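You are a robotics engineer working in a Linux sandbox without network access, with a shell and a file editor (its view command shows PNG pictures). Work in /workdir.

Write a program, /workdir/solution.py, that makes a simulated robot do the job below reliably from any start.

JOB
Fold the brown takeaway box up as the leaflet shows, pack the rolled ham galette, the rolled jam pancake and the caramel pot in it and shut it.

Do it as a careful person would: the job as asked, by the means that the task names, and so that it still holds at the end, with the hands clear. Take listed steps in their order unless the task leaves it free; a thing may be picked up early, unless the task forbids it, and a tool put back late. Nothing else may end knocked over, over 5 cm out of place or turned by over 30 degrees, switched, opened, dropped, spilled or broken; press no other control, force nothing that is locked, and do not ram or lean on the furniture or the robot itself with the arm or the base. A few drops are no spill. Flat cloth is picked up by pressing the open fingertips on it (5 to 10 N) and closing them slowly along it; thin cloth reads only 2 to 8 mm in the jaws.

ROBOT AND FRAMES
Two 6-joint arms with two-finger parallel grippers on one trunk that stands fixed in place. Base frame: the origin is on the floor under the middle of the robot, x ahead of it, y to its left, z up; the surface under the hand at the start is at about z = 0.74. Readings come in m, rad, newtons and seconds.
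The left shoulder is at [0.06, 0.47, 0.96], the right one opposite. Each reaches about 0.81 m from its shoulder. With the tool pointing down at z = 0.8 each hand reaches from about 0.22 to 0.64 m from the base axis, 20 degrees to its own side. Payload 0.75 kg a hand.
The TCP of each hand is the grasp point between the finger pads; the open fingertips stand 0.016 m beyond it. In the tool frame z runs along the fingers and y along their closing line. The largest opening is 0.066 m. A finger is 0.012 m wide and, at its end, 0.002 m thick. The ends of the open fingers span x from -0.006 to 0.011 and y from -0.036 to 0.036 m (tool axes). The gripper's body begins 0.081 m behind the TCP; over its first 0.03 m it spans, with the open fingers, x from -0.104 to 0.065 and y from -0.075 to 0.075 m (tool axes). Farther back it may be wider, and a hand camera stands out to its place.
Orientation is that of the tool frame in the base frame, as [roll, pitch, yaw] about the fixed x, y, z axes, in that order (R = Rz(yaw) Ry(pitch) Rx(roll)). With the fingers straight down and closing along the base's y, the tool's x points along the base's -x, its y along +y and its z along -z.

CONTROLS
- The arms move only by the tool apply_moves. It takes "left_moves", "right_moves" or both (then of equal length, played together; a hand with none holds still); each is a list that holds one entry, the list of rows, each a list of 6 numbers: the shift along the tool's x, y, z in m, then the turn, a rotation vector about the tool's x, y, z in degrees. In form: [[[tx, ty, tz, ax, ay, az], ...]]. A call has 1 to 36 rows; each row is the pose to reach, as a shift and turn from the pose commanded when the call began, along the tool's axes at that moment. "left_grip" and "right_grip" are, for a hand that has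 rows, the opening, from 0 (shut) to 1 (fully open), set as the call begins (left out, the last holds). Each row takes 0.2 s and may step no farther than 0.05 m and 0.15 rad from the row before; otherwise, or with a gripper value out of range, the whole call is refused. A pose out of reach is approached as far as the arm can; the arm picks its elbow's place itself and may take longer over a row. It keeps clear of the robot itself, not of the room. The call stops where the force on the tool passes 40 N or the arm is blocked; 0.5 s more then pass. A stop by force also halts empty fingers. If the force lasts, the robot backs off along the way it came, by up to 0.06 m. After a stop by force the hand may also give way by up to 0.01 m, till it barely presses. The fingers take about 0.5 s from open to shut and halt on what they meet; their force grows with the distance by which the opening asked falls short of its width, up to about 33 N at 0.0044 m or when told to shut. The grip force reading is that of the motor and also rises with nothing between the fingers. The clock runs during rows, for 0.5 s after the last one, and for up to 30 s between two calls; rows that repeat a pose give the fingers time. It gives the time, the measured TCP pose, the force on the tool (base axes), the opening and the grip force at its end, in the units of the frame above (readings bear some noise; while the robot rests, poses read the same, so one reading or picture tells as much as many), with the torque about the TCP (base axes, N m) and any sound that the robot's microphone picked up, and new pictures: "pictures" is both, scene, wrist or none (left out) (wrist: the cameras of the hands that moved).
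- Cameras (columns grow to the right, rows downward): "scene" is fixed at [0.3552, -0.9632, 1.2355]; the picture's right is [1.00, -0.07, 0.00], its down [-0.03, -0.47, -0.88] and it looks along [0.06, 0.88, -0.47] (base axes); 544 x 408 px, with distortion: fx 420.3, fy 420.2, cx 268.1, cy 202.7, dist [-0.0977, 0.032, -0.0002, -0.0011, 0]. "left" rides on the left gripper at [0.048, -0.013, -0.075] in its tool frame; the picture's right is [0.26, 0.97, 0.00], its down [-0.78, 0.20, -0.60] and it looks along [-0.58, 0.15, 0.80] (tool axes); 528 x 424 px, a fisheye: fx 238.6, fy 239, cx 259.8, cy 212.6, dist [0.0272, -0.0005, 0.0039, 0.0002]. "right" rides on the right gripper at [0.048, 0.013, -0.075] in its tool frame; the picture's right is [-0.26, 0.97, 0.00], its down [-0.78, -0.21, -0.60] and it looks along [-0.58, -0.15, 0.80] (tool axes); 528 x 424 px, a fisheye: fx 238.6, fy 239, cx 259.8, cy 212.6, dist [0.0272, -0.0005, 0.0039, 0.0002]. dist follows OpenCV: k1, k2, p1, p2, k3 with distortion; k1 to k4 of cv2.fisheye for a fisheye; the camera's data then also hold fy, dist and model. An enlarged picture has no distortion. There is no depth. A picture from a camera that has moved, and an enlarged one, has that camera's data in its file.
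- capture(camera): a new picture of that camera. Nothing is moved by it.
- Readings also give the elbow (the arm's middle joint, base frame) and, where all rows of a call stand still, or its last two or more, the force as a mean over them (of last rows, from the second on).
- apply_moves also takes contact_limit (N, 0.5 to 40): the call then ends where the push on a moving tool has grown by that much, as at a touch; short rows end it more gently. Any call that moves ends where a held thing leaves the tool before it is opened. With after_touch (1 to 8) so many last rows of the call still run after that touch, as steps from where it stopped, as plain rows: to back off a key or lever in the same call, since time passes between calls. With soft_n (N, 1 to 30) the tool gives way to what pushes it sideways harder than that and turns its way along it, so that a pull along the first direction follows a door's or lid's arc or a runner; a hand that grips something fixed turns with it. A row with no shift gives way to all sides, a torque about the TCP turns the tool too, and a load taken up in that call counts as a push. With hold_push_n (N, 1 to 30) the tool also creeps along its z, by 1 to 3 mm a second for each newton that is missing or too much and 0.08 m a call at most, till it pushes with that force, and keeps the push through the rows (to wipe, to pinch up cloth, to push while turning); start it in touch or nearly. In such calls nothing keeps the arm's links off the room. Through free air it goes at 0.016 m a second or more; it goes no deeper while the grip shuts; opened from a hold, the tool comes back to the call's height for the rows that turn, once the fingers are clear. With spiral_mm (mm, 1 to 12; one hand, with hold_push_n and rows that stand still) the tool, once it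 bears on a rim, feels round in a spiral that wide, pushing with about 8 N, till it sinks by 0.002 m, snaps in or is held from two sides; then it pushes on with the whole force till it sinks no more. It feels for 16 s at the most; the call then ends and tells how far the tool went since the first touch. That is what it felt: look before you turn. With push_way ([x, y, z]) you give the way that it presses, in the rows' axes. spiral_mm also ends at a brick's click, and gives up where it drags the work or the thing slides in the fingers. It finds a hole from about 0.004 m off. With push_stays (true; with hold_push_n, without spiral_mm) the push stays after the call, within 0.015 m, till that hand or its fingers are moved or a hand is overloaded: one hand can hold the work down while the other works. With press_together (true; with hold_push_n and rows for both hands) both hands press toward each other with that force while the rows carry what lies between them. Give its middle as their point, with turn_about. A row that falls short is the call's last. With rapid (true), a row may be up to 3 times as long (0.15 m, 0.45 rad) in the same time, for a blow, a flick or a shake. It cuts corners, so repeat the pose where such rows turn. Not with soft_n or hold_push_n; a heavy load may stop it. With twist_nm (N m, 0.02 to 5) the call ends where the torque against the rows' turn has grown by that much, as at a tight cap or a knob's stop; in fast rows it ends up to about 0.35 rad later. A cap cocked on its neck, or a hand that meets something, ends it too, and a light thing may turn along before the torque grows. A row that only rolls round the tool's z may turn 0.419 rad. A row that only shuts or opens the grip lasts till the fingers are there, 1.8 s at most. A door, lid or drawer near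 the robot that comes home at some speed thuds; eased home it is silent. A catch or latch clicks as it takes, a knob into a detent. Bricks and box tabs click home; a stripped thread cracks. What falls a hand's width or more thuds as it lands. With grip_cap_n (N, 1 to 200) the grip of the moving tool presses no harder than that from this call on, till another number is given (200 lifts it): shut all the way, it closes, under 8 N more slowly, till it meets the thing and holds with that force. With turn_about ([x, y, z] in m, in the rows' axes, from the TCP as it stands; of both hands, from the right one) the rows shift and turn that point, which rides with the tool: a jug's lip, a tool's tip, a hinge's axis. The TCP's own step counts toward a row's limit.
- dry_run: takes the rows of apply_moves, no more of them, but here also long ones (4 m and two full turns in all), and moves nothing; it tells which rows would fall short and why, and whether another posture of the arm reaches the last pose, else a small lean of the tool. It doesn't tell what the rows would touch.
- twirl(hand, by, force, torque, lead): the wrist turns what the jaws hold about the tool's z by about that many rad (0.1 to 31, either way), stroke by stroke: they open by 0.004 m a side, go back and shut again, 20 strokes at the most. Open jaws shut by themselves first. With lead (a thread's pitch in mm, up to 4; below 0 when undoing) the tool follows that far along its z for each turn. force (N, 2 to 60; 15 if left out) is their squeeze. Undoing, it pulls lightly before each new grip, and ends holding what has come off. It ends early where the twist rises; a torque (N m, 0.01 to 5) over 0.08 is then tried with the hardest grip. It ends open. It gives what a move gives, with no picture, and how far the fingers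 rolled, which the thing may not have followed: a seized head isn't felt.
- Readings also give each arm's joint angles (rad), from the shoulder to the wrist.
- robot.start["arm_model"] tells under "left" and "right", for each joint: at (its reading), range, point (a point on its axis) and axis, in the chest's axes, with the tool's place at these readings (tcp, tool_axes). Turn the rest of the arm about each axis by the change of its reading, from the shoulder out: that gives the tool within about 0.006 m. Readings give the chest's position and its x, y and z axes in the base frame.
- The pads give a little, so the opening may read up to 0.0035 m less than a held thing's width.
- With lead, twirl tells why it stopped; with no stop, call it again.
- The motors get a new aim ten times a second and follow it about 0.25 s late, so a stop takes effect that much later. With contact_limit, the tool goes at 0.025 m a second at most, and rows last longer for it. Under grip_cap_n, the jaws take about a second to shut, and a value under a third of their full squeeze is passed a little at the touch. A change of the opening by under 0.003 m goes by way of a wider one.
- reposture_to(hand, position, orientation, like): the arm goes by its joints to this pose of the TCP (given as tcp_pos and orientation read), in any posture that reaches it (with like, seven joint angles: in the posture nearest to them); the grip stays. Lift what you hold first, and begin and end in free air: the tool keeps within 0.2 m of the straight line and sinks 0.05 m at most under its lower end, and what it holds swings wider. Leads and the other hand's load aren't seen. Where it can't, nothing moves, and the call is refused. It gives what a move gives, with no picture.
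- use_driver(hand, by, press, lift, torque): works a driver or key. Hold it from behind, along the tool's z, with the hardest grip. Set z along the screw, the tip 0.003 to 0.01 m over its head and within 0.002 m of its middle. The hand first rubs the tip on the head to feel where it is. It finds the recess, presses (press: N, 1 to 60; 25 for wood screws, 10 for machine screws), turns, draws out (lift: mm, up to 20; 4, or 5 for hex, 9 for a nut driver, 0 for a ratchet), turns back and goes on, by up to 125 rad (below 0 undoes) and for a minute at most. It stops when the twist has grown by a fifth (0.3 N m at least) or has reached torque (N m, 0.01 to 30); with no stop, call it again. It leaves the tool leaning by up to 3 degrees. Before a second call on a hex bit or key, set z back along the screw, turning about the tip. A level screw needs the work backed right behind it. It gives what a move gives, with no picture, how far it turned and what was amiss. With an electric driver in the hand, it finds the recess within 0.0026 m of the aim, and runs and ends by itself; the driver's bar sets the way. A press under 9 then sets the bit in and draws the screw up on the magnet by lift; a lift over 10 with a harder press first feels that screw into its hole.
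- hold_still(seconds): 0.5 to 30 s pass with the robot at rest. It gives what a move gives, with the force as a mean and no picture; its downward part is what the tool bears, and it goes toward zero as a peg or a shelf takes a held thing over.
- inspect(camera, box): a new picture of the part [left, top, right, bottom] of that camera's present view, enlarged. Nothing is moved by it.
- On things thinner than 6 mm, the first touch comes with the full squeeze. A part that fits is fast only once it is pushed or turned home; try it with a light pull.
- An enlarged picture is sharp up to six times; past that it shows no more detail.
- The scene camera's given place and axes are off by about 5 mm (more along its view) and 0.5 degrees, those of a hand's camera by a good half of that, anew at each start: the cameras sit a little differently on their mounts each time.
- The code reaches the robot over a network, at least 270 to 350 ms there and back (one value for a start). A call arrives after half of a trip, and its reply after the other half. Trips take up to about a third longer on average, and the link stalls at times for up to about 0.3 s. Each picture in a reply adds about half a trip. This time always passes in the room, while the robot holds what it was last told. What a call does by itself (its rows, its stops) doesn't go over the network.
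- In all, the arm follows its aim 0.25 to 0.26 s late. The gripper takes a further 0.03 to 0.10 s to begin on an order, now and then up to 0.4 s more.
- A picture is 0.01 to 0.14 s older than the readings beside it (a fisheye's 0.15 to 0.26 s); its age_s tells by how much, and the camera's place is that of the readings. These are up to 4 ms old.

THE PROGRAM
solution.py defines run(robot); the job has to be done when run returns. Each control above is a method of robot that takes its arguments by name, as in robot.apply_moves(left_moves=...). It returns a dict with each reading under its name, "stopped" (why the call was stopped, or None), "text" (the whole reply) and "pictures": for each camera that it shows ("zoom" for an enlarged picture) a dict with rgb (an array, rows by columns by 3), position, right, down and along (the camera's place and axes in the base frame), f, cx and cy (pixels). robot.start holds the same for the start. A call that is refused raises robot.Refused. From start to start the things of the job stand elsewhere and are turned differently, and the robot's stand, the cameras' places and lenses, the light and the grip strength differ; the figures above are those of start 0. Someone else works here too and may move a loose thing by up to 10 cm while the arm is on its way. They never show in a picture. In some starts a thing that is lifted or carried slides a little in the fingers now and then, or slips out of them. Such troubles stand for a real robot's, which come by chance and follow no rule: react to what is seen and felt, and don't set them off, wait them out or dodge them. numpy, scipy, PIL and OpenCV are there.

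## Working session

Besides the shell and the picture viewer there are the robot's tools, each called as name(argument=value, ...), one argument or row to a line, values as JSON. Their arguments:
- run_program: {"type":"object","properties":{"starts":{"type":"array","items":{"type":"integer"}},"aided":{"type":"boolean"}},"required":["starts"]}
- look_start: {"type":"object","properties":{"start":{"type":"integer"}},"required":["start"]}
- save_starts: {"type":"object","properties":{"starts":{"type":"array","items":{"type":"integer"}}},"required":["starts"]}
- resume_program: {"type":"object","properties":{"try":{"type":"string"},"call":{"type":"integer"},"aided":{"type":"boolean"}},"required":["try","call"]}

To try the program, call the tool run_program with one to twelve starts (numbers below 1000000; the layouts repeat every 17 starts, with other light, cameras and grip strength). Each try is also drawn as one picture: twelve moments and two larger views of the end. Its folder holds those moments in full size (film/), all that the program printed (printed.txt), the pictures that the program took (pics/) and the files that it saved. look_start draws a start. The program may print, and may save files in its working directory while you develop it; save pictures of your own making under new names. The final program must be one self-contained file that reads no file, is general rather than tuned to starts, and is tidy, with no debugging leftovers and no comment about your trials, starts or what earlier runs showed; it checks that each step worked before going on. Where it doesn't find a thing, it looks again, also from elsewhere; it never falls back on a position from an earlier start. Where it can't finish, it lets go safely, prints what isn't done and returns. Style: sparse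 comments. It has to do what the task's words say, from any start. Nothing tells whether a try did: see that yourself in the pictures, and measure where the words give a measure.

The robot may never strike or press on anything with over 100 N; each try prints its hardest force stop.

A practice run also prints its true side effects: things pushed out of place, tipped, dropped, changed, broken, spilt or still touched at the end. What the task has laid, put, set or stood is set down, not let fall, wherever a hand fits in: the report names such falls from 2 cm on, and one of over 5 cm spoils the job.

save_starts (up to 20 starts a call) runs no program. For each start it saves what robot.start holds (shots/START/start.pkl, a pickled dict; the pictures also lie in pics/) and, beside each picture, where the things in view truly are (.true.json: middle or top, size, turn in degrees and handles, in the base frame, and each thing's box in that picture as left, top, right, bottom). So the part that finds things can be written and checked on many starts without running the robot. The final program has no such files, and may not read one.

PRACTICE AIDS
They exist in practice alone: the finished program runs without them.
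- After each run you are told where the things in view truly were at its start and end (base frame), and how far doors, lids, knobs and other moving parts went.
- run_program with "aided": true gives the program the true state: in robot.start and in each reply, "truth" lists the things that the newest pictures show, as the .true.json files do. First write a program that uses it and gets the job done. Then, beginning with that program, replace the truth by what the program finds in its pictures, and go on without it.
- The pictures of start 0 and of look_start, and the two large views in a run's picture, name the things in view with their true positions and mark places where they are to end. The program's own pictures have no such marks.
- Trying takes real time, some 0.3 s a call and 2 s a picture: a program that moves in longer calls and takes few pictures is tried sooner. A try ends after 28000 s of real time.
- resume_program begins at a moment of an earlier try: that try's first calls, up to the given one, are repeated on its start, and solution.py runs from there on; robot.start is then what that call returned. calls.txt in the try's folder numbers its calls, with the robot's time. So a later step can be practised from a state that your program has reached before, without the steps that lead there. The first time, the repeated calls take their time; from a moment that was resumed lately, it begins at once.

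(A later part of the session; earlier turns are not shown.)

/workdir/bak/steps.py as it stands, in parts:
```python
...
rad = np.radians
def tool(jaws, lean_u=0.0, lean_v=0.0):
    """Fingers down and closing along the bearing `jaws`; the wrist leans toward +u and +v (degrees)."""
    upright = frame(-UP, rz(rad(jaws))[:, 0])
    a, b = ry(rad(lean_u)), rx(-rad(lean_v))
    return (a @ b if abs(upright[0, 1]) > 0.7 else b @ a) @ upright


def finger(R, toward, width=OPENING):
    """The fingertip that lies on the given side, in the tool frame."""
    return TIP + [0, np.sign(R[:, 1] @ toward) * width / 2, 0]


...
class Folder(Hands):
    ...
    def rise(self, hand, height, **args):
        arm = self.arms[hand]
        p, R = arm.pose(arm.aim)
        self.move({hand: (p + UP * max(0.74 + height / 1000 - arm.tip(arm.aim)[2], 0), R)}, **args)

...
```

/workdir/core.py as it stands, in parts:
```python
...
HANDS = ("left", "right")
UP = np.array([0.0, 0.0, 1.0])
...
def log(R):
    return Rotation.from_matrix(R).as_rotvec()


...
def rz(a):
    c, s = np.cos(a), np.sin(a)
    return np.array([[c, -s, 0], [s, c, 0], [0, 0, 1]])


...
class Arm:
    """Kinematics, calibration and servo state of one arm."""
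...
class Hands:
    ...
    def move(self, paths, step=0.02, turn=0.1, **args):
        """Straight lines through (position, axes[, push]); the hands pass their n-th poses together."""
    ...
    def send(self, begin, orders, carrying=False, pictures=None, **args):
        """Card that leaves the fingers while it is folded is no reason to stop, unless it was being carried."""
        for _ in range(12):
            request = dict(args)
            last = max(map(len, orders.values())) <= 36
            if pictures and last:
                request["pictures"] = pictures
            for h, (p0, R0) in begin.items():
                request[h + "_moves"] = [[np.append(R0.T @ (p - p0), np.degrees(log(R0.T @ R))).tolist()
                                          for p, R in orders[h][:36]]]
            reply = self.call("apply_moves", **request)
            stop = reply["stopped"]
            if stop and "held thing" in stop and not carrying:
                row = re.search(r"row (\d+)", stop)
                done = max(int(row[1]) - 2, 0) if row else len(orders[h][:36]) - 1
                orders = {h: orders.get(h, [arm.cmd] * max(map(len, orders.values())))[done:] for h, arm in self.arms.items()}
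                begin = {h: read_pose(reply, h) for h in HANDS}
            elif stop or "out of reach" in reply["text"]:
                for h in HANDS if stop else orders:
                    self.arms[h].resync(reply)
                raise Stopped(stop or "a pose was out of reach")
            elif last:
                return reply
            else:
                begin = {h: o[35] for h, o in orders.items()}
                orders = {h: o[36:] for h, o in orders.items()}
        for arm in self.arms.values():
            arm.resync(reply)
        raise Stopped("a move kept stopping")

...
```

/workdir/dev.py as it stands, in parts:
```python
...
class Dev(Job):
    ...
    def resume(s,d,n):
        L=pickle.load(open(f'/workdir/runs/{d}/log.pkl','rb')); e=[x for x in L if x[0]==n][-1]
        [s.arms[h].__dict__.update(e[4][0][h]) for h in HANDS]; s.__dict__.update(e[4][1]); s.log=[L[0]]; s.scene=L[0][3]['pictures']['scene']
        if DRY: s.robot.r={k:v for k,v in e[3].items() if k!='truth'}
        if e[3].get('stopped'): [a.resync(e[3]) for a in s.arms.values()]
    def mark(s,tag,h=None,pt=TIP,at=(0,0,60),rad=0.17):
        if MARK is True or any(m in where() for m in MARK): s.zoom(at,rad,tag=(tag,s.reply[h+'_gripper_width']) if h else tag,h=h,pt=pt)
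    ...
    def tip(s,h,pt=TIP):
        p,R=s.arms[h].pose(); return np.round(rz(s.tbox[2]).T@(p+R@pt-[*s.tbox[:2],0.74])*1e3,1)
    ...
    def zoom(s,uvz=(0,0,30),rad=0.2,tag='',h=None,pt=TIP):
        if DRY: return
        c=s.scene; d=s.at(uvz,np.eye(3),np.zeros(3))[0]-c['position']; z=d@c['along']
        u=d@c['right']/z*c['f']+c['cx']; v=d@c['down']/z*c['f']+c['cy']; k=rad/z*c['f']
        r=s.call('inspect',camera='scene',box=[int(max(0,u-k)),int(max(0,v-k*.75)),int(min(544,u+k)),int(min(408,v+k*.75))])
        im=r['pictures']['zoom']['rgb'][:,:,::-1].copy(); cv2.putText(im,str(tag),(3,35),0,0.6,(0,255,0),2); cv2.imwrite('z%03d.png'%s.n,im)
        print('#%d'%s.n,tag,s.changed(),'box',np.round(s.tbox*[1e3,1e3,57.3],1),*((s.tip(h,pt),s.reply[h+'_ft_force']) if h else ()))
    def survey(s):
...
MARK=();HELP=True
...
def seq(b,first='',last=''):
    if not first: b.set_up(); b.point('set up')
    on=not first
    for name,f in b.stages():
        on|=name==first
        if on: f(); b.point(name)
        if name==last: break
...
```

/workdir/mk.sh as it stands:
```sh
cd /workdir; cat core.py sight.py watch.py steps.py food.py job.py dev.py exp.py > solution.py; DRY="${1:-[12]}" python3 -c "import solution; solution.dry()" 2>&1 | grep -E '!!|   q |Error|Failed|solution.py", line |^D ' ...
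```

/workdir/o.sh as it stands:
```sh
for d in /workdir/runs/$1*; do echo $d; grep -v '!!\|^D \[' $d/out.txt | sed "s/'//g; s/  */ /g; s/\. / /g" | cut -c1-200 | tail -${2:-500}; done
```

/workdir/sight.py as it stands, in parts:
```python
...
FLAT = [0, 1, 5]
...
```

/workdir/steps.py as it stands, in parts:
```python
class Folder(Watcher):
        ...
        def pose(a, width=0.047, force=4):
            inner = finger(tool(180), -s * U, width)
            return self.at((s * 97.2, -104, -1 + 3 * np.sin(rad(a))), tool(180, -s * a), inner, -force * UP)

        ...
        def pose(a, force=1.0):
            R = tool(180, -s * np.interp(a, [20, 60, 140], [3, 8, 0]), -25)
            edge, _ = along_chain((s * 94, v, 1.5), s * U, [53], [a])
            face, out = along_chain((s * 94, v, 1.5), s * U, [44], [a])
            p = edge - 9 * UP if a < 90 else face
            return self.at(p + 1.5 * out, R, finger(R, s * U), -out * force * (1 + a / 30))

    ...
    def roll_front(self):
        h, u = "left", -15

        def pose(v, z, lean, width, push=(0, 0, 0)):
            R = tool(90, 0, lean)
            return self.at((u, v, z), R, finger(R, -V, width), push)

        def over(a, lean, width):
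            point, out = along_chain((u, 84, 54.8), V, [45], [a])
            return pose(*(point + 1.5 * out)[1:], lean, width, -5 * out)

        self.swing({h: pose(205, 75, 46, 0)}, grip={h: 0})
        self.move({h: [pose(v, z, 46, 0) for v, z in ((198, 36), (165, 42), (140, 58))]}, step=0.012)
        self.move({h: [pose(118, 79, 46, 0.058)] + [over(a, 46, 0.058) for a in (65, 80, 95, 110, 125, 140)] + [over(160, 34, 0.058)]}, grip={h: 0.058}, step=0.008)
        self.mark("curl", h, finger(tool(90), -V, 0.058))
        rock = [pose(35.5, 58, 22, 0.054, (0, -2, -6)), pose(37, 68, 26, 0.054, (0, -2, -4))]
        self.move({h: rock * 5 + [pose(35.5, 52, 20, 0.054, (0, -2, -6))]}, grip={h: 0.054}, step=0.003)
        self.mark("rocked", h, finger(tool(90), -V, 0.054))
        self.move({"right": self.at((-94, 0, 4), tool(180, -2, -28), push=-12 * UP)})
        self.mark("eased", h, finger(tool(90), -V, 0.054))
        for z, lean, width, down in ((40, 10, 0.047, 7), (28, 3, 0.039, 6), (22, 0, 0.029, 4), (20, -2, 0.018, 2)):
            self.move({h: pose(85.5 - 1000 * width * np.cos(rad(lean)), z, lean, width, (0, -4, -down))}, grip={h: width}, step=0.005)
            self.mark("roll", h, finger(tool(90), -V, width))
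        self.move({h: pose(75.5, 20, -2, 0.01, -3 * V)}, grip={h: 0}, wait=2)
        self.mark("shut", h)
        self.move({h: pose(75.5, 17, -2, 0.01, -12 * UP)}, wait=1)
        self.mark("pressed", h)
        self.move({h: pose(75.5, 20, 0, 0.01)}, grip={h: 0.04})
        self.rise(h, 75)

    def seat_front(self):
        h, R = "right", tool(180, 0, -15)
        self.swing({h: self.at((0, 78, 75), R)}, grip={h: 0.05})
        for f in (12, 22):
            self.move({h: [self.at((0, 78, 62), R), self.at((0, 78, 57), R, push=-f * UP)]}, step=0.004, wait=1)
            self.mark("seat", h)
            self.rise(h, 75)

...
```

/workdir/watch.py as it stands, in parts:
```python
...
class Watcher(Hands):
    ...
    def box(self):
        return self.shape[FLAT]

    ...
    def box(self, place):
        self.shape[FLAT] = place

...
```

```bash
cd /workdir && cat food.py; cat off.py
```

```text
def placed(place, pose, height=0.0, tilt=0.0):
    """A tool pose given in the frame of a thing that lies at this place."""
    B = rz(place[2]) @ rx(tilt)
    return np.array([*place[:2], TABLE + height]) + B @ pose[0], B @ pose[1]


def food_points(name, place):
    half, wide, height = FOODS[name]
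    grid = np.mgrid[-half:half:complex(0, half // 0.004), -wide:wide:7j, height:1].reshape(3, -1).T
    if name == "pot":
        grid = grid[np.hypot(grid[:, 0], grid[:, 1]) < 1.1 * wide]
    return grid @ rz(place[2]).T + [*place[:2], TABLE]


def grasp(offset, lean, jaws):
    R = tool(jaws, lean)
    return np.array([offset, 0, 3.5 + 5 * np.sin(rad(lean))]) / 1000 - R @ TIP, R


def wrap(angle, period=2 * np.pi):
    return (angle + period / 2) % period - period / 2


class Packer(Folder):
    """Moves the food with the left hand."""

    def find_food(self, views=()):
        left = self.arms["left"]
        lookouts = [(0.36, 0.24, 90), (0.36, 0.04, 90), (0.5, 0.32, 0), (0.33, 0.26, 0), (0.38, 0.1, -70), (0.42, 0.12, 160)]
        views = list(views)
        while True:
            if views:
                mosaic = Mosaic(views, self.shape, (0.16, -0.3), (0.84, 0.56))
                self.food = {name: mosaic.find(name) for name in FOODS}
                if all(place is not None for place in self.food.values()):
                    return mosaic
            if not lookouts:
                raise Failed("not all of the food was found")
            x, y, jaws = lookouts.pop(0)
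            self.rise("left", 150)
            self.swing({"left": (np.array([x, y, TABLE + 0.22]), tool(jaws))}, grip={"left": OPENING}, wait=1)
            views.append(self.look(left.hand))

    def look_again(self, name, *hands):
        """Whether the thing still lies where it was thought to."""
        old = self.food[name]
        new = Mosaic([self.look(h) for h in hands], self.shape, old[:2] - 0.17, old[:2] + 0.17).find(name)
        if new is None:
            self.find_food()
            return False
        new[2] = old[2] + (name != "pot") * wrap(new[2] - old[2], np.pi)
        self.food[name] = new
        return np.linalg.norm(new[:2] - old[:2]) < 0.012 and abs(new[2] - old[2]) < 0.15

    def obstacles(self, but):
        things = [food_points(name, place) for name, place in self.food.items() if name != but]
        return KDTree(np.vstack([*things, card_points(self.shape), box_points(self.shape)[:, 1]]))

    def fits(self, pose, width, obstacles):
        arm = self.arms["left"]
        q = arm.solve(*pose)
        if arm.room(q) < 0.04 or q[4] < 0.12:
            return False
        *centres, radii = arm.balls(q, width).T
        above_platform = np.hypot(np.maximum(centres[0] - 0.185, 0), np.maximum(centres[2] - 0.845, 0))
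        return ((obstacles.query(np.transpose(centres))[0] - radii).min() > -0.002 and (above_platform > radii).all()
                and (centres[2] - radii)[2 * len(FINGER):].min() > TABLE + 0.012)

    def stretch(self, pose):
        arm = self.arms["left"]
        return 1000 * max(np.linalg.norm(pose[0] - arm.tool * pose[1][:, 2] - arm.shoulder) - 0.55, 0)

    def grasps(self, name, obstacles):
        """The ways to take the thing, best first: cost, turn of the thing's frame, and the tool's pose in that frame."""
        turns, offsets = (range(0, 360, 15), [0]) if name == "pot" else ((0, 180), (0, 15, 30, 42))
        for offset, lean in sorted(product(offsets, range(0, 57, 8)), key=sum):
            for turn, jaws in product(rad(turns), (90, 270)):
                hold = grasp(offset - 0.1 * lean, lean, jaws)
                if all(self.fits(placed(self.food[name] + [0, 0, turn], hold, z), OPENING, obstacles) for z in (0, 0.09)):
                    yield offset + lean + self.stretch(placed(self.food[name] + [0, 0, turn], hold)), turn, hold

    def plan(self, name, goals):
        """How to bring the thing to the first of the goals (place, height, tilt) that the arm can serve."""
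        obstacles = self.obstacles(name)
        grasps = list(islice(self.grasps(name, obstacles), 200))
        width = 2 * FOODS[name][1] + 0.005
        for place, height, tilt in goals:
            ways = rad(range(-180, 180, 15)) if name == "pot" else wrap(place[2] - self.food[name][2] + rad([0, 180]))
            options = []
            for (cost, turn, hold), way in product(grasps, ways):
                begin = self.food[name] + [0, 0, turn]
                end = np.array([*place[:2], begin[2] + way])
                options.append((cost + 5 * abs(way) + self.stretch(placed(end, hold)), turn, hold, begin, end))
            for _, turn, hold, begin, end in sorted(options, key=lambda option: option[0]):
                lean = tilt * np.cos(end[2] - place[2])
                if (self.fits(placed(end, hold, height, lean), width, obstacles)
                        and all(self.fits(placed(p, hold, 0.08), width, obstacles) for p in np.linspace(begin, end, 40))):
                    return turn, hold, end, height, lean

    def carry(self, name, turn, hold, end, height, tilt):
        h, size = "left", 2 * FOODS[name][1]
        self.rise(h, 100)
        self.swing({h: placed(self.food[name] + [0, 0, turn], hold, 0.09)}, grip={h: OPENING}, wait=1)
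        if not self.look_again(name, h):
            return
        begin = self.food[name] + [0, 0, turn]
        self.move({h: placed(begin, hold, 0.03)}, free=True)
        self.move({h: [placed(begin, hold, z) for z in (0.004, 0)]}, step=0.008)
        self.move({h: placed(begin, hold)}, grip={h: 0}, grip_cap_n=12, wait=4)
        self.mark("gripped", h)
        try:
            if self.reply["left_gripper_width"] < size - 0.014:
                raise Stopped(f"the {name} was missed")
            way = np.linspace(begin, end, 10)
            tall = KDTree(self.obstacles(name).data[:, :2])
            passed = np.concatenate(tall.query_ball_point(np.vstack([food_points(name, p) for p in way])[:, :2], 0.02))
            lift = self.obstacles(name).data[passed.astype(int), 2].max(initial=TABLE) - TABLE + 0.016
            self.move({h: [placed(p, hold, lift, t) for p, t in zip(way, np.linspace(0, tilt, 10))]}, carrying=True, free=True)
            self.mark("over", h)
            self.move({h: [placed(end, hold, height + z, tilt) for z in (0.008, 0.002, 0)]}, carrying=True, step=0.01)
            self.food[name] = end
        except Stopped:
            self.food[name][:2] = self.arms[h].tip()[:2]
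        self.mark("down", h)
        p, R = self.arms[h].pose(self.arms[h].aim)
        self.move({h: (p, R)}, grip={h: size + 0.007}, grip_cap_n=200, wait=2)
        self.move({h: (p + 0.09 * UP, R)})
        self.move({h: (p + 0.11 * UP, R)}, grip={h: OPENING}, wait=1)
        self.look_again(name, h)

    def rake(self, name):
        """Hooks the shut fingers behind the nearer end of a thing that is out of reach and draws it in."""
        h, place, obstacles = "left", self.food[name], self.obstacles(name)
        half, wide, height = FOODS[name]
        home = unit((self.arms[h].shoulder - [*place[:2], 0]) * [1, 1, 0]) @ rz(place[2])
        pull = home if name == "pot" else V * np.sign(home[1])
        hook = U * np.sign(home[0]) * (half - wide) - pull * (wide + 0.016) + UP * height / 2
        for lean in range(28, 57, 4):
            R = rz(np.arctan2(home[1], home[0])) @ tool(270, lean)
            path = [placed(place, (hook + d - R @ TIP, R)) for d in (0.03 * UP, 0 * UP, 0.04 * pull, 0.04 * pull + 0.05 * home)]
            if all(self.fits(pose, 0, obstacles) for pose in path[:3]):
                self.rise(h, 100)
                self.swing({h: (path[0][0] - 0.08 * path[0][1][:, 2], path[0][1])}, grip={h: 0})
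                self.move({h: path}, step=0.008)
                self.mark("raked", h)
                self.rise(h, 130, grip={h: OPENING}, wait=1)
                return self.look_again(name, h)
        raise Failed(f"the {name} is out of reach")

    def park(self, name, taken, limit):
        """Lays the thing on bare table within easy reach, clear of the taken points and of the other food."""
        here = self.food[name]
        others = KDTree(np.vstack([food_points(n, p) for n, p in self.food.items() if n != name])[:, :2])
        far = lambda spot: np.linalg.norm(spot[:2] - self.arms["left"].shoulder[:2])
        yaws = [0] if name == "pot" else rad(range(0, 180, 30))
        spots = [np.array(p) for p in product(np.arange(0.22, 0.62, 0.015), np.arange(0.09, 0.4, 0.015), yaws) if far(p) < limit]
        spots.sort(key=lambda p: np.linalg.norm(p[:2] - here[:2]) + 0.02 * abs(wrap(p[2] - here[2], np.pi)) + 2 * max(far(p), 0.52))

        def free(spot, room):
            points = food_points(name, spot)[:, :2]
            return (self.table.query(points)[0].max() < 0.004 and taken.query(points)[0].min() > 0.022
                    and others.query(points)[0].min() > room)

        plan = self.plan(name, islice(((spot, 0, 0) for room in (0.04, 0.025) for spot in spots if free(spot, room)), 30))
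        if plan:
            self.carry(name, *plan)
        else:
            self.rake(name)

    def clear_table(self, taken):
        for _ in range(10):
            gaps = {name: taken.query(food_points(name, place)[:, :2])[0].min() for name, place in self.food.items()}
            names = [name for name in FOODS if gaps[name] < 0.015]
            if not names:
                return
            self.park(names[0], taken, 0.6)
        raise Failed("the food could not be moved out of the way")

    def packed(self, name):
        u, v, _ = ((food_points(name, self.food[name]) - self.shape[:3]) @ rz(self.box[2])).T * 1000
        return np.abs(u).max() < 84 and -79 < v.min() and v.max() < 67

    def pack(self, name):
        side = {"galette": 1, "pancake": -1, "pot": 0}[name]
        for _ in range(8):
            if self.packed(name):
                return
            spots = [rz(self.box[2]) @ (0.051 * side, v, np.pi / 2) + self.box for v in ((-0.006,) if side else (0, 0.015))]
            plan = self.plan(name, [(spot, 0.003 + 0.003 * abs(side), -side * rad(10)) for spot in spots])
            if plan:
                self.carry(name, *plan)
            else:
                self.park(name, KDTree(card_points(self.shape)[:, :2] + [0, 0.025]), 0.53)
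        raise Failed(f"the {name} is not in the box")
import pickle,time,glob,json,sys
for f in 'core sight watch steps food job'.split(): exec(open(f'/workdir/{f}.py').read())
np.set_printoptions(precision=3,suppress=True,linewidth=170,legacy='1.25')
def mont(ims,out,cols,sc):
    ims=[cv2.resize(i,None,fx=sc,fy=sc,interpolation=cv2.INTER_AREA) for i in ims]; cols=min(cols,len(ims))
    H=max(i.shape[0] for i in ims); W=max(i.shape[1] for i in ims); M=np.zeros((H*-(-len(ims)//cols),W*cols,3),np.uint8)
    for k,i in enumerate(ims): M[k//cols*H:k//cols*H+i.shape[0],k%cols*W:k%cols*W+i.shape[1]]=i
    cv2.imwrite(out,M)
def draw(v,shape=None,tag='',all_=False):
    im=v.lens['rgb'][:,:,::-1].copy()
    cv2.drawContours(im,cv2.findContours(v.free.astype(np.uint8),cv2.RETR_LIST,cv2.CHAIN_APPROX_NONE)[0],-1,(255,120,0),1)
    if shape is not None:
        P=box_points(shape); idx,n,e,f=v.edges(P,3); uv=v.pixels(P[idx])
        if all_:
            for u in v.pixels(P[:,1]): cv2.circle(im,tuple(int(x) for x in np.round(u)),0,(255,0,255),-1)
        for u,ee,nn,ff in zip(uv,e,n,f): cv2.circle(im,tuple(int(x) for x in np.round(u)),1,(0,255,0) if ff and abs((u-ee)@nn)<1.5 else (0,0,255),-1)
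    cv2.putText(im,str(tag),(3,20),0,0.6,(0,255,255),2)
    return im
def mkview(r,h,arms):
    for k,a in arms.items(): a.q=a.ik(*read_pose(r,k))
    return View(r,h,arms)
```

```bash
cd /workdir && cat > lg.py <<'EOF'
import sys,glob
exec(open('/workdir/off.py').read()); exec(open('/workdir/dev.py').read())
d=glob.glob('/workdir/runs/'+sys.argv[1]+'*')[0]; a,b=int(sys.argv[2]),int(sys.argv[3]); hs=sys.argv[4] if len(sys.argv)>4 else 'lr'
L=pickle.load(open(d+'/log.pkl','rb'))
for n,name,k,r,st,w in L:
    if not(a<=n<=b) or name!='apply_moves': continue
    o='%d %s t%.0f'%(n,w.split('/')[-1][:10],r['time'])
    for h in HANDS:
        if h[0] not in hs: continue
        arm=Arm(L[0][3],h); arm.__dict__.update(st[0][h]); box=st[1]['shape'][FLAT]
        f=lambda q:np.round(rz(box[2]).T@(arm.tip(q)-[*box[:2],0.74])*1e3).astype(int)
        o+=' %s%s %s%s w%.1f F%s'%(h[0],'*' if h+'_moves' in k else '',f(arm.q),f(arm.aim)-f(arm.q),r[h+'_gripper_width']*1e3,np.round(r[h+'_ft_force']).astype(int))
    print(re.sub(r'\[ +','[',re.sub(' +',' ',o)),(r['stopped'] or '')[:70],r.get('heard') or '')
EOF
python3 lg.py 054 133 152; python3 lg.py 055 0 60; sh o.sh 055; sh o.sh 054 | tail -12
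```

```text
134 roll_front t348 l* [-14 204 75][-1 1 0] w0.0 F[8 -4 -6] r [-92 2 13][-5 -3 -9] w1.9 F[-6 -10 26]  
135 roll_front t351 l* [-13 142 58][-2 -2 0] w0.0 F[-1 1 -7] r [-92 2 13][-5 -3 -9] w1.9 F[-5 -10 25]  
136 roll_front t355 l* [-13 67 56][-2 -1 -1] w58.9 F[-5 7 8] r [-92 2 13][-5 -3 -9] w1.9 F[-6 -9 26]  
137 roll_front t363 l* [-11 63 45][-4 -2 -2] w53.7 F[-8 12 10] r [-91 2 12][-6 -3 -8] w1.9 F[-3 -8 24]  
138 roll_front t365 l [-12 63 43][-3 -2 0] w54.0 F[-7 9 9] r* [-91 2 12][-3 -2 -8] w2.2 F[3 3 12]  
139 roll_front t366 l* [-13 65 33][-2 -3 3] w47.0 F[-7 10 6] r [-92 2 12][-2 -2 -8] w1.9 F[2 2 13]  
140 roll_front t368 l* [-12 66 26][-3 0 1] w41.8 F[10 -13 0] r [-92 2 12][-2 -2 -8] w1.9 F[-2 -2 0] stopped in row 2 (left hand): the held thing left the tool; the comman 
141 roll_front t370 l* [-18 67 28][3 -1 -1] w38.9 F[-3 4 5] r* [-92 2 12][-2 -2 -8] w1.9 F[-1 -1 15]  
142 roll_front t371 l* [-18 71 27][3 0 -5] w30.0 F[-4 5 0] r [-92 2 12][-2 -2 -8] w1.9 F[-2 0 2] stopped in row 2 (left hand): the held thing left the tool; the comman 
143 roll_front t373 l* [-16 70 25][1 1 -3] w32.1 F[-4 4 3] r* [-91 1 12][-3 -1 -8] w1.9 F[2 3 12]  
144 roll_front t374 l* [-15 72 25][0 5 -5] w20.0 F[-6 8 2] r [-90 1 12][-4 -1 -8] w1.9 F[2 2 13]  
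145 roll_front t376 l* [-16 74 26][1 6 -6] w18.6 F[11 -19 -6] r [-91 1 12][-3 -1 -8] w1.9 F[2 2 14]  
146 roll_front t377 l* [-16 75 25][1 5 -8] w18.1 F[-1 1 20] r [-91 1 12][-3 -1 -8] w1.9 F[2 2 12]  
147 roll_front t379 l* [-20 75 27][5 5 -7] w40.5 F[10 -17 -4] r [-92 1 12][-2 -1 -8] w1.9 F[2 1 12]  
148 roll_front t380 l* [-16 81 80][1 -1 -5] w40.2 F[0 -1 -6] r [-92 1 12][-2 -1 -8] w1.9 F[1 1 13]  
149 stand_by t381 l* [-15 81 81][0 -1 -6] w40.2 F[1 -2 -6] r [-92 1 12][-2 -1 -8] w1.9 F[0 0 12]  
150 stand_by t387 l* [-2 170 132][2 0 -2] w65.9 F[8 -8 -3] r [-92 1 12][-2 -1 -8] w1.9 F[-1 1 13]  
151 let_go t388 l [-2 170 132][2 0 -2] w65.9 F[9 -8 -2] r* [-95 -4 3][1 4 1] w30.0 F[3 4 -4]  
152 let_go t390 l [-2 170 132][2 0 -2] w65.9 F[7 -7 -3] r* [-96 -1 73][2 1 2] w30.0 F[-1 0 -6]  
/workdir/runs/055_start12
#137 (curl, 0.0589) I14 T55 F90 EFp117 Sp68 box [368 -69 -0.6] [-12.2 42.5 71.7] [-5.0, 6.0, 7.0]
#139 (rocked, 0.0537) I29 T66 EFp110 Sp86 box [368 -69 -0.6] [-11.6 36.8 53.5] [-7.2, 11.5, 11.7]
#141 (eased, 0.054) box [368 -68.8 -0.8] [-11.9 36.9 52 ] [-4.1, 6.2, 8.1]
#143 (roll, 0.0473) I34 T84 Sn89 EFp94 Sp89 box [368 -68.8 -0.8] [-12.8 40.4 36.4] [-5.7, 9.8, 5.6]
#145 (roll, 0.0389) I42 T92 box [368 -69 -0.6] [-14.4 46 24.9] [2.1, 0.5, 6.0]
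 >> 146 _run_code/roll_front stopped in row 2 (left hand): the held thing left the tool; the commanded pose is now the measured one
#148 (roll, 0.0292) I55 T95 EFp90 box [369 -72 -1.9] [-19.4 56.6 21.3] [-8.5, 10.1, 1.7]
#150 (roll, 0.0211) I64 box [369 -72.2 -2.1] [-19.4 65.5 22 ] [-8.3, 11.5, 0.2]
#152 (shut, 0.01) I110 T70 box [369 -72 -1.9] [-19.3 79.8 23.2] [11.1, -17.2, -7.0]
#154 (pressed, 0.0081) box [368.8 -71.4 -1.6] [-18.4 80.3 22.2] [0.7, -1.0, 19.3]
 >> 140 inner_wall/roll_front stopped in row 2 (left hand): the held thing left the tool; the commanded pose is now the measured one
 >> 142 inner_wall/roll_front stopped in row 2 (left hand): the held thing left the tool; the commanded pose is now the measured one
 >> 155 seq/inner_wall taken
 >> 156 seq/inner_wall taken
L156 seq I36 T55 F51 EFn75 Sn68 EFp73 Sp71 box 371 -71 -2.0 err -1.1 -0.8 0.3 207 0.73 {I: 91, T: 103, F: 76, EFn: 90, EFp: 89}
 >> 166 seq/inner_wall taken
 >> 167 seq/inner_wall taken
L167 seq F42 EFp69 box 369 -71 -2.0 err -0.5 0.2 0.4 274 0.97 
@167 t416 inner wall
 >> 169 back_ears/take_front stops so far: 1, the hardest at 47 N
 >> 169 back_ears/take_front stopped in row 6 (left hand): the force on the tool passed its limit at 47 N (the readings are from after the stop); the commanded pose is now the mea
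EXC 169 Stopped(stopped in row 6 (left hand): the force on the tool passed its limit at 47 N (the readings are from after the stop); the commanded pose is now the measured one) [seq:if on: f(); b.poin
```

```bash
cd /workdir && python3 - <<'EOF'
s=open('steps.py').read()
a=s.index("        for z, lean, width, down in ((40, 10, 0.047, 7)"); b=s.index("    def seat_front")
s=s[:a]+'''        for z, lean, width, down in ((40, 10, 0.047, 7), (27, 3, 0.039, 6), (18, 0, 0.031, 5), (13, -2, 0.022, 5)):
            self.move({h: pose(85.5 - 1000 * width * np.cos(rad(lean)), z, lean, width, (0, -2, -down))}, grip={h: width}, step=0.005)
            self.mark("roll", h, finger(tool(90), -V, width))
        for _ in range(3):
            self.move({h: pose(75.5, 11, -2, 0.01, -4 * UP)}, grip={h: 0}, wait=3)
            self.mark("shut", h)
            width = self.reply["left_gripper_width"] + 0.004
            if width < 0.015:
                break
            self.move({h: pose(87 - 1000 * width, 9, -2, width, (0, 3, -7))}, grip={h: width}, wait=1)
        self.move({h: pose(75.5, 13, 0, 0.01)}, grip={h: 0.04})
        self.rise(h, 75)

'''+s[b:]
open('steps.py','w').write(s)
EOF
cat > exp.py <<'EOF'
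HELP=False
def go(b): seq(b)
EOF
sh mk.sh "[12]"
```

```text
D start 12
D carry galette [539. 119.  26.] -> [520. 210. 270.] lean 7 off 0 cpu 0
D carry pot [336. 225. 149.] -> [340. 240. 149.] lean 0 off 0 cpu 1
  !! 106 front_wall/raise_front {'ltable': 11}
  !! 119 inner_wall/roll_front {'rplat': 11}
  !! 129 inner_wall/let_go {'rplat': 11}
D carry galette [520. 210. 270.] -> [416. -36. 450.] lean 24 off -2 cpu 2
D carry pancake [425. 163. -98.] -> [314. -36.  90.] lean 7 off 0 cpu 2
D carry pot [340. 240. 149.] -> [365. -30. 464.] lean 7 off 0 cpu 3
D time 768
```

run_program(
  starts=[12],
  aided=true,
)

```text
start 12: the program ran to its end; ended at 406 s after 159 calls; force stops 1, the hardest at 40 N; side effects: crepe box inner is still touched; picture: runs/056_start12/film.png
truly, at the start (base frame, m): brown takeaway box middle [0.4, -0.122, 0.741], turned 179.0 degrees; rolled ham galette middle [0.539, 0.119, 0.752], turned 26.0 degrees; brown takeaway box inside top [0.4, -0.124, 0.743], turned 179.0 degrees; rolled jam pancake middle [0.425, 0.163, 0.752], turned -98.0 degrees; caramel pot middle [0.336, 0.225, 0.749], turned 149.0 degrees; brown takeaway box inner wall middle [0.402, 0.048, 0.741], turned to -0.0 degrees (shut 90.0, open 0.0); brown takeaway box wall top middle [0.402, 0.019, 0.741], turned to -0.0 degrees (shut 90.0, open 0.0); brown takeaway box front wall middle [0.401, -0.011, 0.741], turned to -0.0 degrees (shut 90.0, open 0.0); brown takeaway box right front ear middle [0.281, -0.01, 0.741], turned to -0.0 degrees (shut 90.0, open 0.0); brown takeaway box right side middle [0.279, -0.12, 0.741], turned to 0.0 degrees (shut 90.0, open 0.0); brown takeaway box left front ear middle [0.522, -0.014, 0.741],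 turned to -0.0 degrees (shut 90.0, open 0.0); brown takeaway box right back ear middle [0.278, -0.23, 0.741], turned to 0.0 degrees (shut 90.0, open 0.0); brown takeaway box back wall middle [0.398, -0.233, 0.741], turned to -0.0 degrees (shut 90.0, open 0.0); brown takeaway box right lid wing middle [0.287, -0.34, 0.741], turned to 0.0 degrees (shut 90.0, open 0.0); brown takeaway box left side middle [0.52, -0.124, 0.741], turned to 0.0 degrees (shut 90.0, open 0.0); brown takeaway box lid middle [0.397, -0.338, 0.741], turned to 0.0 degrees (shut 90.0, open 0.0)
truly, at the end (base frame, m): brown takeaway box middle [0.369, -0.074, 0.741], turned 178.0 degrees; rolled ham galette middle [0.518, 0.214, 0.752], turned 89.0 degrees; brown takeaway box inside top [0.369, -0.076, 0.743], turned 178.0 degrees; rolled jam pancake middle [0.425, 0.163, 0.752], turned -98.0 degrees; caramel pot middle [0.311, 0.27, 0.749], turned 149.0 degrees; brown takeaway box inner wall middle [0.373, 0.022, 0.8], turned to 58.5 degrees (shut 90.0, open 0.0); brown takeaway box wall top middle [0.374, 0.045, 0.785], turned to 44.7 degrees (shut 90.0, open 0.0); brown takeaway box front wall middle [0.373, 0.028, 0.761], turned to 48.3 degrees (shut 90.0, open 0.0); brown takeaway box right front ear middle [0.297, 0.014, 0.776], turned to 80.5 degrees (shut 90.0, open 0.0); brown takeaway box left front ear middle [0.446, 0.011, 0.774], turned to 74.8 degrees (shut 90.0, open 0.0); brown takeaway box right side middle [0.266, -0.07, 0.767], turned to 70.5 degrees (shut 90.0, open 0.0); brown takeaway box left side middle [0.47, -0.078, 0.767], turned to 75.2 degrees (shut 90.0, open 0.0); brown takeaway box back wall middle [0.365, -0.185, 0.742], turned to -0.0 degrees (shut 90.0,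 open 0.0); brown takeaway box right back ear middle [0.262, -0.18, 0.767], turned to 0.3 degrees (shut 90.0, open 0.0); brown takeaway box left back ear middle [0.466, -0.188, 0.767], turned to -0.7 degrees (shut 90.0, open 0.0); brown takeaway box lid middle [0.36, -0.29, 0.741], turned to 0.0 degrees (shut 90.0, open 0.0)
truly, parts that move: brown takeaway box inner wall turns from 90 (shut) to 0 (open) degrees: -0 at the start, -0 to 109.5 on the way, 58.5 at the end; brown takeaway box wall top turns from 90 (shut) to 0 (open) degrees: -0 at the start, -0 to 90.2 on the way, 44.7 at the end; brown takeaway box front wall turns from 90 (shut) to 0 (open) degrees: -0 at the start, -0 to 90.6 on the way, 48.3 at the end; brown takeaway box right front ear turns from 90 (shut) to 0 (open) degrees: -0 at the start, -0 to 148.9 on the way, 80.5 at the end; brown takeaway box right side turns from 90 (shut) to 0 (open) degrees: 0 at the start, 0 to 129.9 on the way, 70.5 at the end; brown takeaway box left front ear turns from 90 (shut) to 0 (open) degrees: -0 at the start, -3.3 to 130.2 on the way, 74.8 at the end; brown takeaway box right back ear turns from 90 (shut) to 0 (open) degrees: 0 at the start, -1.4 to 1.3 on the way, 0.3 at the end; brown takeaway box back wall turns from 90 (shut) to 0 (open) degrees: -0 at the start, -0.4 to 0.4 on the way, -0 at the end
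```

```bash
cd /workdir && sh o.sh 056 8; python3 lg.py 056 136 160
```

```text
/workdir/runs/056_start12
@121 t314 front ears
L133 front_wall F39 EFn88 Sn92 Sp62 box 368 -70 -1.1 err 0.5 -0.2 0.2 109 1.00 {EFp: 76}
@133 t343 front wall
 >> 140 inner_wall/roll_front stopped in row 2 (left hand): the held thing left the tool; the commanded pose is now the measured one
L154 inner_wall I57 T45 F50 EFn81 Sn71 EFp76 Sp75 box 369 -72 -2.4 err -1.6 8.4 0.2 300 0.85 {I: 87, T: 78, EFn: 91, Sn: 80, EFp: 90}
 >> 159 inner_wall/seat_front stops so far: 1, the hardest at 40 N
 >> 159 inner_wall/seat_front stopped in row 9 (right hand): the force on the tool passed its limit at 40 N (the readings are from after the stop); the commanded pose is now the me
EXC 159 Stopped(stopped in row 9 (right hand): the force on the tool passed its limit at 40 N (the readings are from after the stop); the commanded pose is now the measured one) [seq:if on: f(); b.poi
136 roll_front t355 l* [-12 68 57][-3 -2 -2] w58.9 F[-6 7 8] r [-92 2 12][-6 -3 -8] w1.9 F[-4 -10 27]  
137 roll_front t364 l* [-11 63 45][-4 -2 -2] w53.7 F[-8 12 12] r [-92 3 12][-6 -4 -8] w1.9 F[-3 -7 24]  
138 roll_front t365 l [-11 63 44][-4 -2 -1] w53.7 F[-8 11 10] r* [-91 2 12][-3 -2 -8] w2.4 F[4 3 11]  
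139 roll_front t366 l* [-12 65 33][-3 -3 3] w47.0 F[-6 9 6] r [-92 2 12][-2 -2 -8] w1.9 F[2 3 11]  
140 roll_front t368 l* [-13 66 24][-2 0 2] w42.1 F[11 -15 0] r [-92 2 12][-2 -2 -8] w1.9 F[0 -1 1] stopped in row 2 (left hand): the held thing left the tool; the comman 
141 roll_front t369 l* [-19 67 27][4 -1 -1] w39.2 F[-9 13 3] r* [-92 2 12][-2 -2 -8] w1.9 F[2 2 15]  
142 roll_front t371 l* [-18 70 22][3 0 -4] w31.6 F[-7 9 5] r [-92 2 12][-2 -2 -8] w1.9 F[1 0 14]  
143 roll_front t372 l* [-18 74 20][3 1 -7] w20.8 F[-10 15 9] r [-92 2 12][-2 -2 -8] w1.9 F[1 2 14]  
144 roll_front t374 l* [-17 79 19][2 1 -8] w8.4 F[5 -10 -2] r [-92 1 12][-2 -1 -8] w1.9 F[1 1 15]  
145 roll_front t376 l* [-12 82 22][-3 -1 -9] w40.5 F[10 -15 -5] r [-92 1 12][-2 -1 -8] w1.9 F[0 0 14]  
146 roll_front t377 l* [-13 83 82][-2 -2 -7] w40.5 F[0 -1 -7] r [-92 1 12][-2 -1 -8] w1.9 F[0 1 15]  
147 stand_by t378 l* [-13 83 84][-2 -2 -9] w40.5 F[4 -6 -6] r [-92 1 12][-2 -1 -8] w1.9 F[1 0 13]  
148 stand_by t384 l* [-1 173 135][1 -3 -5] w65.9 F[10 -9 -1] r [-92 1 12][-2 -1 -8] w1.9 F[1 0 13]  
149 let_go t386 l [-1 173 135][1 -3 -5] w65.9 F[9 -10 -2] r* [-95 -4 4][1 4 0] w30.0 F[-1 -1 -2]  
150 let_go t387 l [-1 173 135][1 -3 -5] w65.9 F[9 -8 -3] r* [-95 -1 73][1 1 2] w30.0 F[-1 0 -7]  
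151 stand_by t388 l [-1 173 135][1 -3 -5] w65.9 F[8 -7 -2] r* [-95 -1 74][1 1 1] w30.0 F[-1 0 -7]  
152 stand_by t392 l [-1 173 135][1 -3 -5] w65.9 F[8 -7 -2] r* [-2 -169 128][2 -1 2] w65.9 F[-1 0 -7]  
155 inner_wall t397 l* [-1 260 132][1 0 -2] w65.9 F[9 -6 -1] r [3 -176 129][1 -1 1] w65.9 F[2 0 -6]  
156 seat_front t400 l [-1 261 132][1 -1 -2] w65.9 F[8 -5 -3] r* [-1 75 74][1 3 1] w50.0 F[-8 -12 0]  
157 seat_front t402 l [-1 261 132][1 -1 -2] w65.9 F[8 -5 -2] r* [0 84 67][0 -6 -10] w50.0 F[-4 -4 22]  
158 seat_front t403 l [-2 261 132][2 -1 -2] w65.9 F[8 -4 -2] r* [0 78 77][0 0 -2] w50.0 F[-1 1 -7]  
159 seat_front t406 l [-1 261 132][1 -1 -2] w65.9 F[-2 1 -1] r* [-1 84 66][1 -6 -9] w49.7 F[2 4 2] stopped in row 9 (right hand): the force on the tool passed its limit  
```

```bash
cd /workdir && python3 - <<'EOF'
s=open('steps.py').read()
s=s.replace('''        self.move({h: pose(75.5, 13, 0, 0.01)}, grip={h: 0.04})
''','''        for squeeze in (16, 11, 8, 5):
            self.move({h: pose(75.5, 9, -2, 0.01, -10 * UP)}, grip_cap_n=squeeze, wait=1)
            self.mark("eased", h)
        self.move({h: pose(75.5, 13, 0, 0.01)}, grip={h: 0.04}, grip_cap_n=200)
''')
open('steps.py','w').write(s)
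EOF
cat > exp.py <<'EOF'
HELP=False;MARK=True
def go(b):
    b.resume('056_start12',133); b.roll_front(); b.mark('end')
EOF
sh mk.sh "[12]"
```

```text
D start 12
D time 381
```

resume_program(
  try="056_start12",
  call=133,
  aided=true,
)

```text
start 12: the program ran to its end; ended at 390 s after 30 calls; force stops 0; side effects: crepe box right side is still touched; picture: runs/057_start12/film.png
truly, at the start (base frame, m): brown takeaway box middle [0.4, -0.122, 0.741], turned 179.0 degrees; rolled ham galette middle [0.539, 0.119, 0.752], turned 26.0 degrees; brown takeaway box inside top [0.4, -0.124, 0.743], turned 179.0 degrees; rolled jam pancake middle [0.425, 0.163, 0.752], turned -98.0 degrees; caramel pot middle [0.336, 0.225, 0.749], turned 149.0 degrees; brown takeaway box inner wall middle [0.402, 0.048, 0.741], turned to -0.0 degrees (shut 90.0, open 0.0); brown takeaway box wall top middle [0.402, 0.019, 0.741], turned to -0.0 degrees (shut 90.0, open 0.0); brown takeaway box front wall middle [0.401, -0.011, 0.741], turned to -0.0 degrees (shut 90.0, open 0.0); brown takeaway box right front ear middle [0.281, -0.01, 0.741], turned to -0.0 degrees (shut 90.0, open 0.0); brown takeaway box right side middle [0.279, -0.12, 0.741], turned to 0.0 degrees (shut 90.0, open 0.0); brown takeaway box left front ear middle [0.522, -0.014, 0.741], turned to -0.0 degrees (shut 90.0, open 0.0); brown takeaway box right back ear middle [0.278, -0.23, 0.741], turned to 0.0 degrees (shut 90.0, open 0.0); brown takeaway box back wall middle [0.398, -0.233, 0.741], turned to -0.0 degrees (shut 90.0, open 0.0); brown takeaway box right lid wing middle [0.287, -0.34, 0.741], turned to 0.0 degrees (shut 90.0, open 0.0); brown takeaway box left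 side middle [0.52, -0.124, 0.741], turned to 0.0 degrees (shut 90.0, open 0.0); brown takeaway box lid middle [0.397, -0.338, 0.741], turned to 0.0 degrees (shut 90.0, open 0.0)
truly, at the end (base frame, m): brown takeaway box middle [0.369, -0.07, 0.741], turned 179.0 degrees; rolled ham galette middle [0.518, 0.214, 0.752], turned 89.0 degrees; brown takeaway box inside top [0.369, -0.072, 0.743], turned 179.0 degrees; rolled jam pancake middle [0.425, 0.163, 0.752], turned -98.0 degrees; caramel pot middle [0.311, 0.27, 0.749], turned 149.0 degrees; brown takeaway box right side middle [0.273, -0.068, 0.768], turned to 86.8 degrees (shut 90.0, open 0.0); brown takeaway box inner wall middle [0.371, 0.023, 0.801], turned to 60.8 degrees (shut 90.0, open 0.0); brown takeaway box wall top middle [0.372, 0.046, 0.786], turned to 42.8 degrees (shut 90.0, open 0.0); brown takeaway box front wall middle [0.371, 0.03, 0.762], turned to 51.4 degrees (shut 90.0, open 0.0); brown takeaway box right front ear middle [0.304, 0.015, 0.77], turned to 84.8 degrees (shut 90.0, open 0.0); brown takeaway box right back ear middle [0.271, -0.178, 0.768], turned to 0.3 degrees (shut 90.0, open 0.0); brown takeaway box left front ear middle [0.443, 0.015, 0.774], turned to 77.1 degrees (shut 90.0, open 0.0); brown takeaway box back wall middle [0.366, -0.181, 0.742], turned to 0.1 degrees (shut 90.0, open 0.0); brown takeaway box left side middle [0.469, -0.073, 0.767], turned to 76.7 degrees (shut 90.0, open 0.0); brown takeaway box right lid wing middle [0.253, -0.287, 0.742], turned to 0.7 degrees (shut 90.0, open 0.0); brown takeaway box left back ear middle [0.466, -0.183, 0.767], turned to -0.7 degrees (shut 90.0, open 0.0)
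truly, parts that move: brown takeaway box inner wall turns from 90 (shut) to 0 (open) degrees: -0 at the start, -0 to 111.1 on the way, 60.8 at the end; brown takeaway box wall top turns from 90 (shut) to 0 (open) degrees: -0 at the start, -0 to 80 on the way, 42.8 at the end; brown takeaway box front wall turns from 90 (shut) to 0 (open) degrees: -0 at the start, -0 to 90.6 on the way, 51.4 at the end; brown takeaway box right front ear turns from 90 (shut) to 0 (open) degrees: -0 at the start, -0 to 148.9 on the way, 84.8 at the end; brown takeaway box right side turns from 90 (shut) to 0 (open) degrees: 0 at the start, 0 to 129.9 on the way, 86.8 at the end; brown takeaway box left front ear turns from 90 (shut) to 0 (open) degrees: -0 at the start, -3.3 to 130.2 on the way, 77.1 at the end; brown takeaway box right back ear turns from 90 (shut) to 0 (open) degrees: 0 at the start, -1.4 to 1.3 on the way, 0.3 at the end; brown takeaway box back wall turns from 90 (shut) to 0 (open) degrees: -0 at the start, -0.4 to 0.4 on the way, 0.1 at the end
```

```bash
cd /workdir && sh o.sh 057
```

```text
/workdir/runs/057_start12
#137 (curl, 0.0589) I14 T54 F90 EFp117 Sp68 box [368.8 -69.6 -1 ] [-11.8 42.5 72.4] [-5.5, 6.2, 6.9]
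#139 (rocked, 0.0535) I28 T66 EFp114 Sp86 box [369 -69 -1.3] [-12.1 37.1 54.4] [-8.7, 12.9, 12.0]
#141 (eased, 0.0535) box [369 -69.4 -1.4] [-12.2 37.1 52.5] [-6.3, 10.0, 10.0]
#143 (roll, 0.0467) I34 T72 EFn92 Sn88 EFp111 Sp92 box [369 -69.4 -1.4] [-12 38.5 45.4] [-7.7, 11.1, 15.0]
#145 (roll, 0.0389) I65 EFn89 EFp89 Sp88 box [369 -70 -1.3] [-12.1 47 31.4] [-5.1, 8.2, 4.8]
#147 (roll, 0.0297) I76 T78 box [369.2 -70.8 -1.6] [-17 55.3 15.4] [-5.1, 6.6, 4.7]
 >> 148 _run_code/roll_front stopped in row 2 (left hand): the held thing left the tool; the commanded pose is now the measured one
#150 (roll, 0.0216) I88 box [369.2 -71.8 -2.2] [-18.4 65.1 9.1] [-2.7, 3.2, 0.9]
#152 (shut, 0.0081) I111 T69 box [368.8 -71 -1.8] [-18.7 80.3 9.8] [11.2, -19.8, -8.5]
#154 (eased, 0.0086) box [368.8 -70.8 -1.6] [-18.8 80.5 9.2] [4.9, -9.3, 12.9]
#156 (eased, 0.0086) box [368.8 -70.8 -1.6] [-18.8 80.6 9.1] [-5.6, 4.5, 11.1]
#158 (eased, 0.0089) box [368.8 -70.8 -1.6] [-18.6 80.5 8.6] [2.5, -5.0, 12.7]
#160 (eased, 0.0089) box [368.8 -70.8 -1.6] [-19 80.5 6.4] [-4.7, 3.4, 7.8]
#163 end I61 T43 F51 EFn85 EFp77 Sp77 box [368.8 -70.2 -1.6]
```

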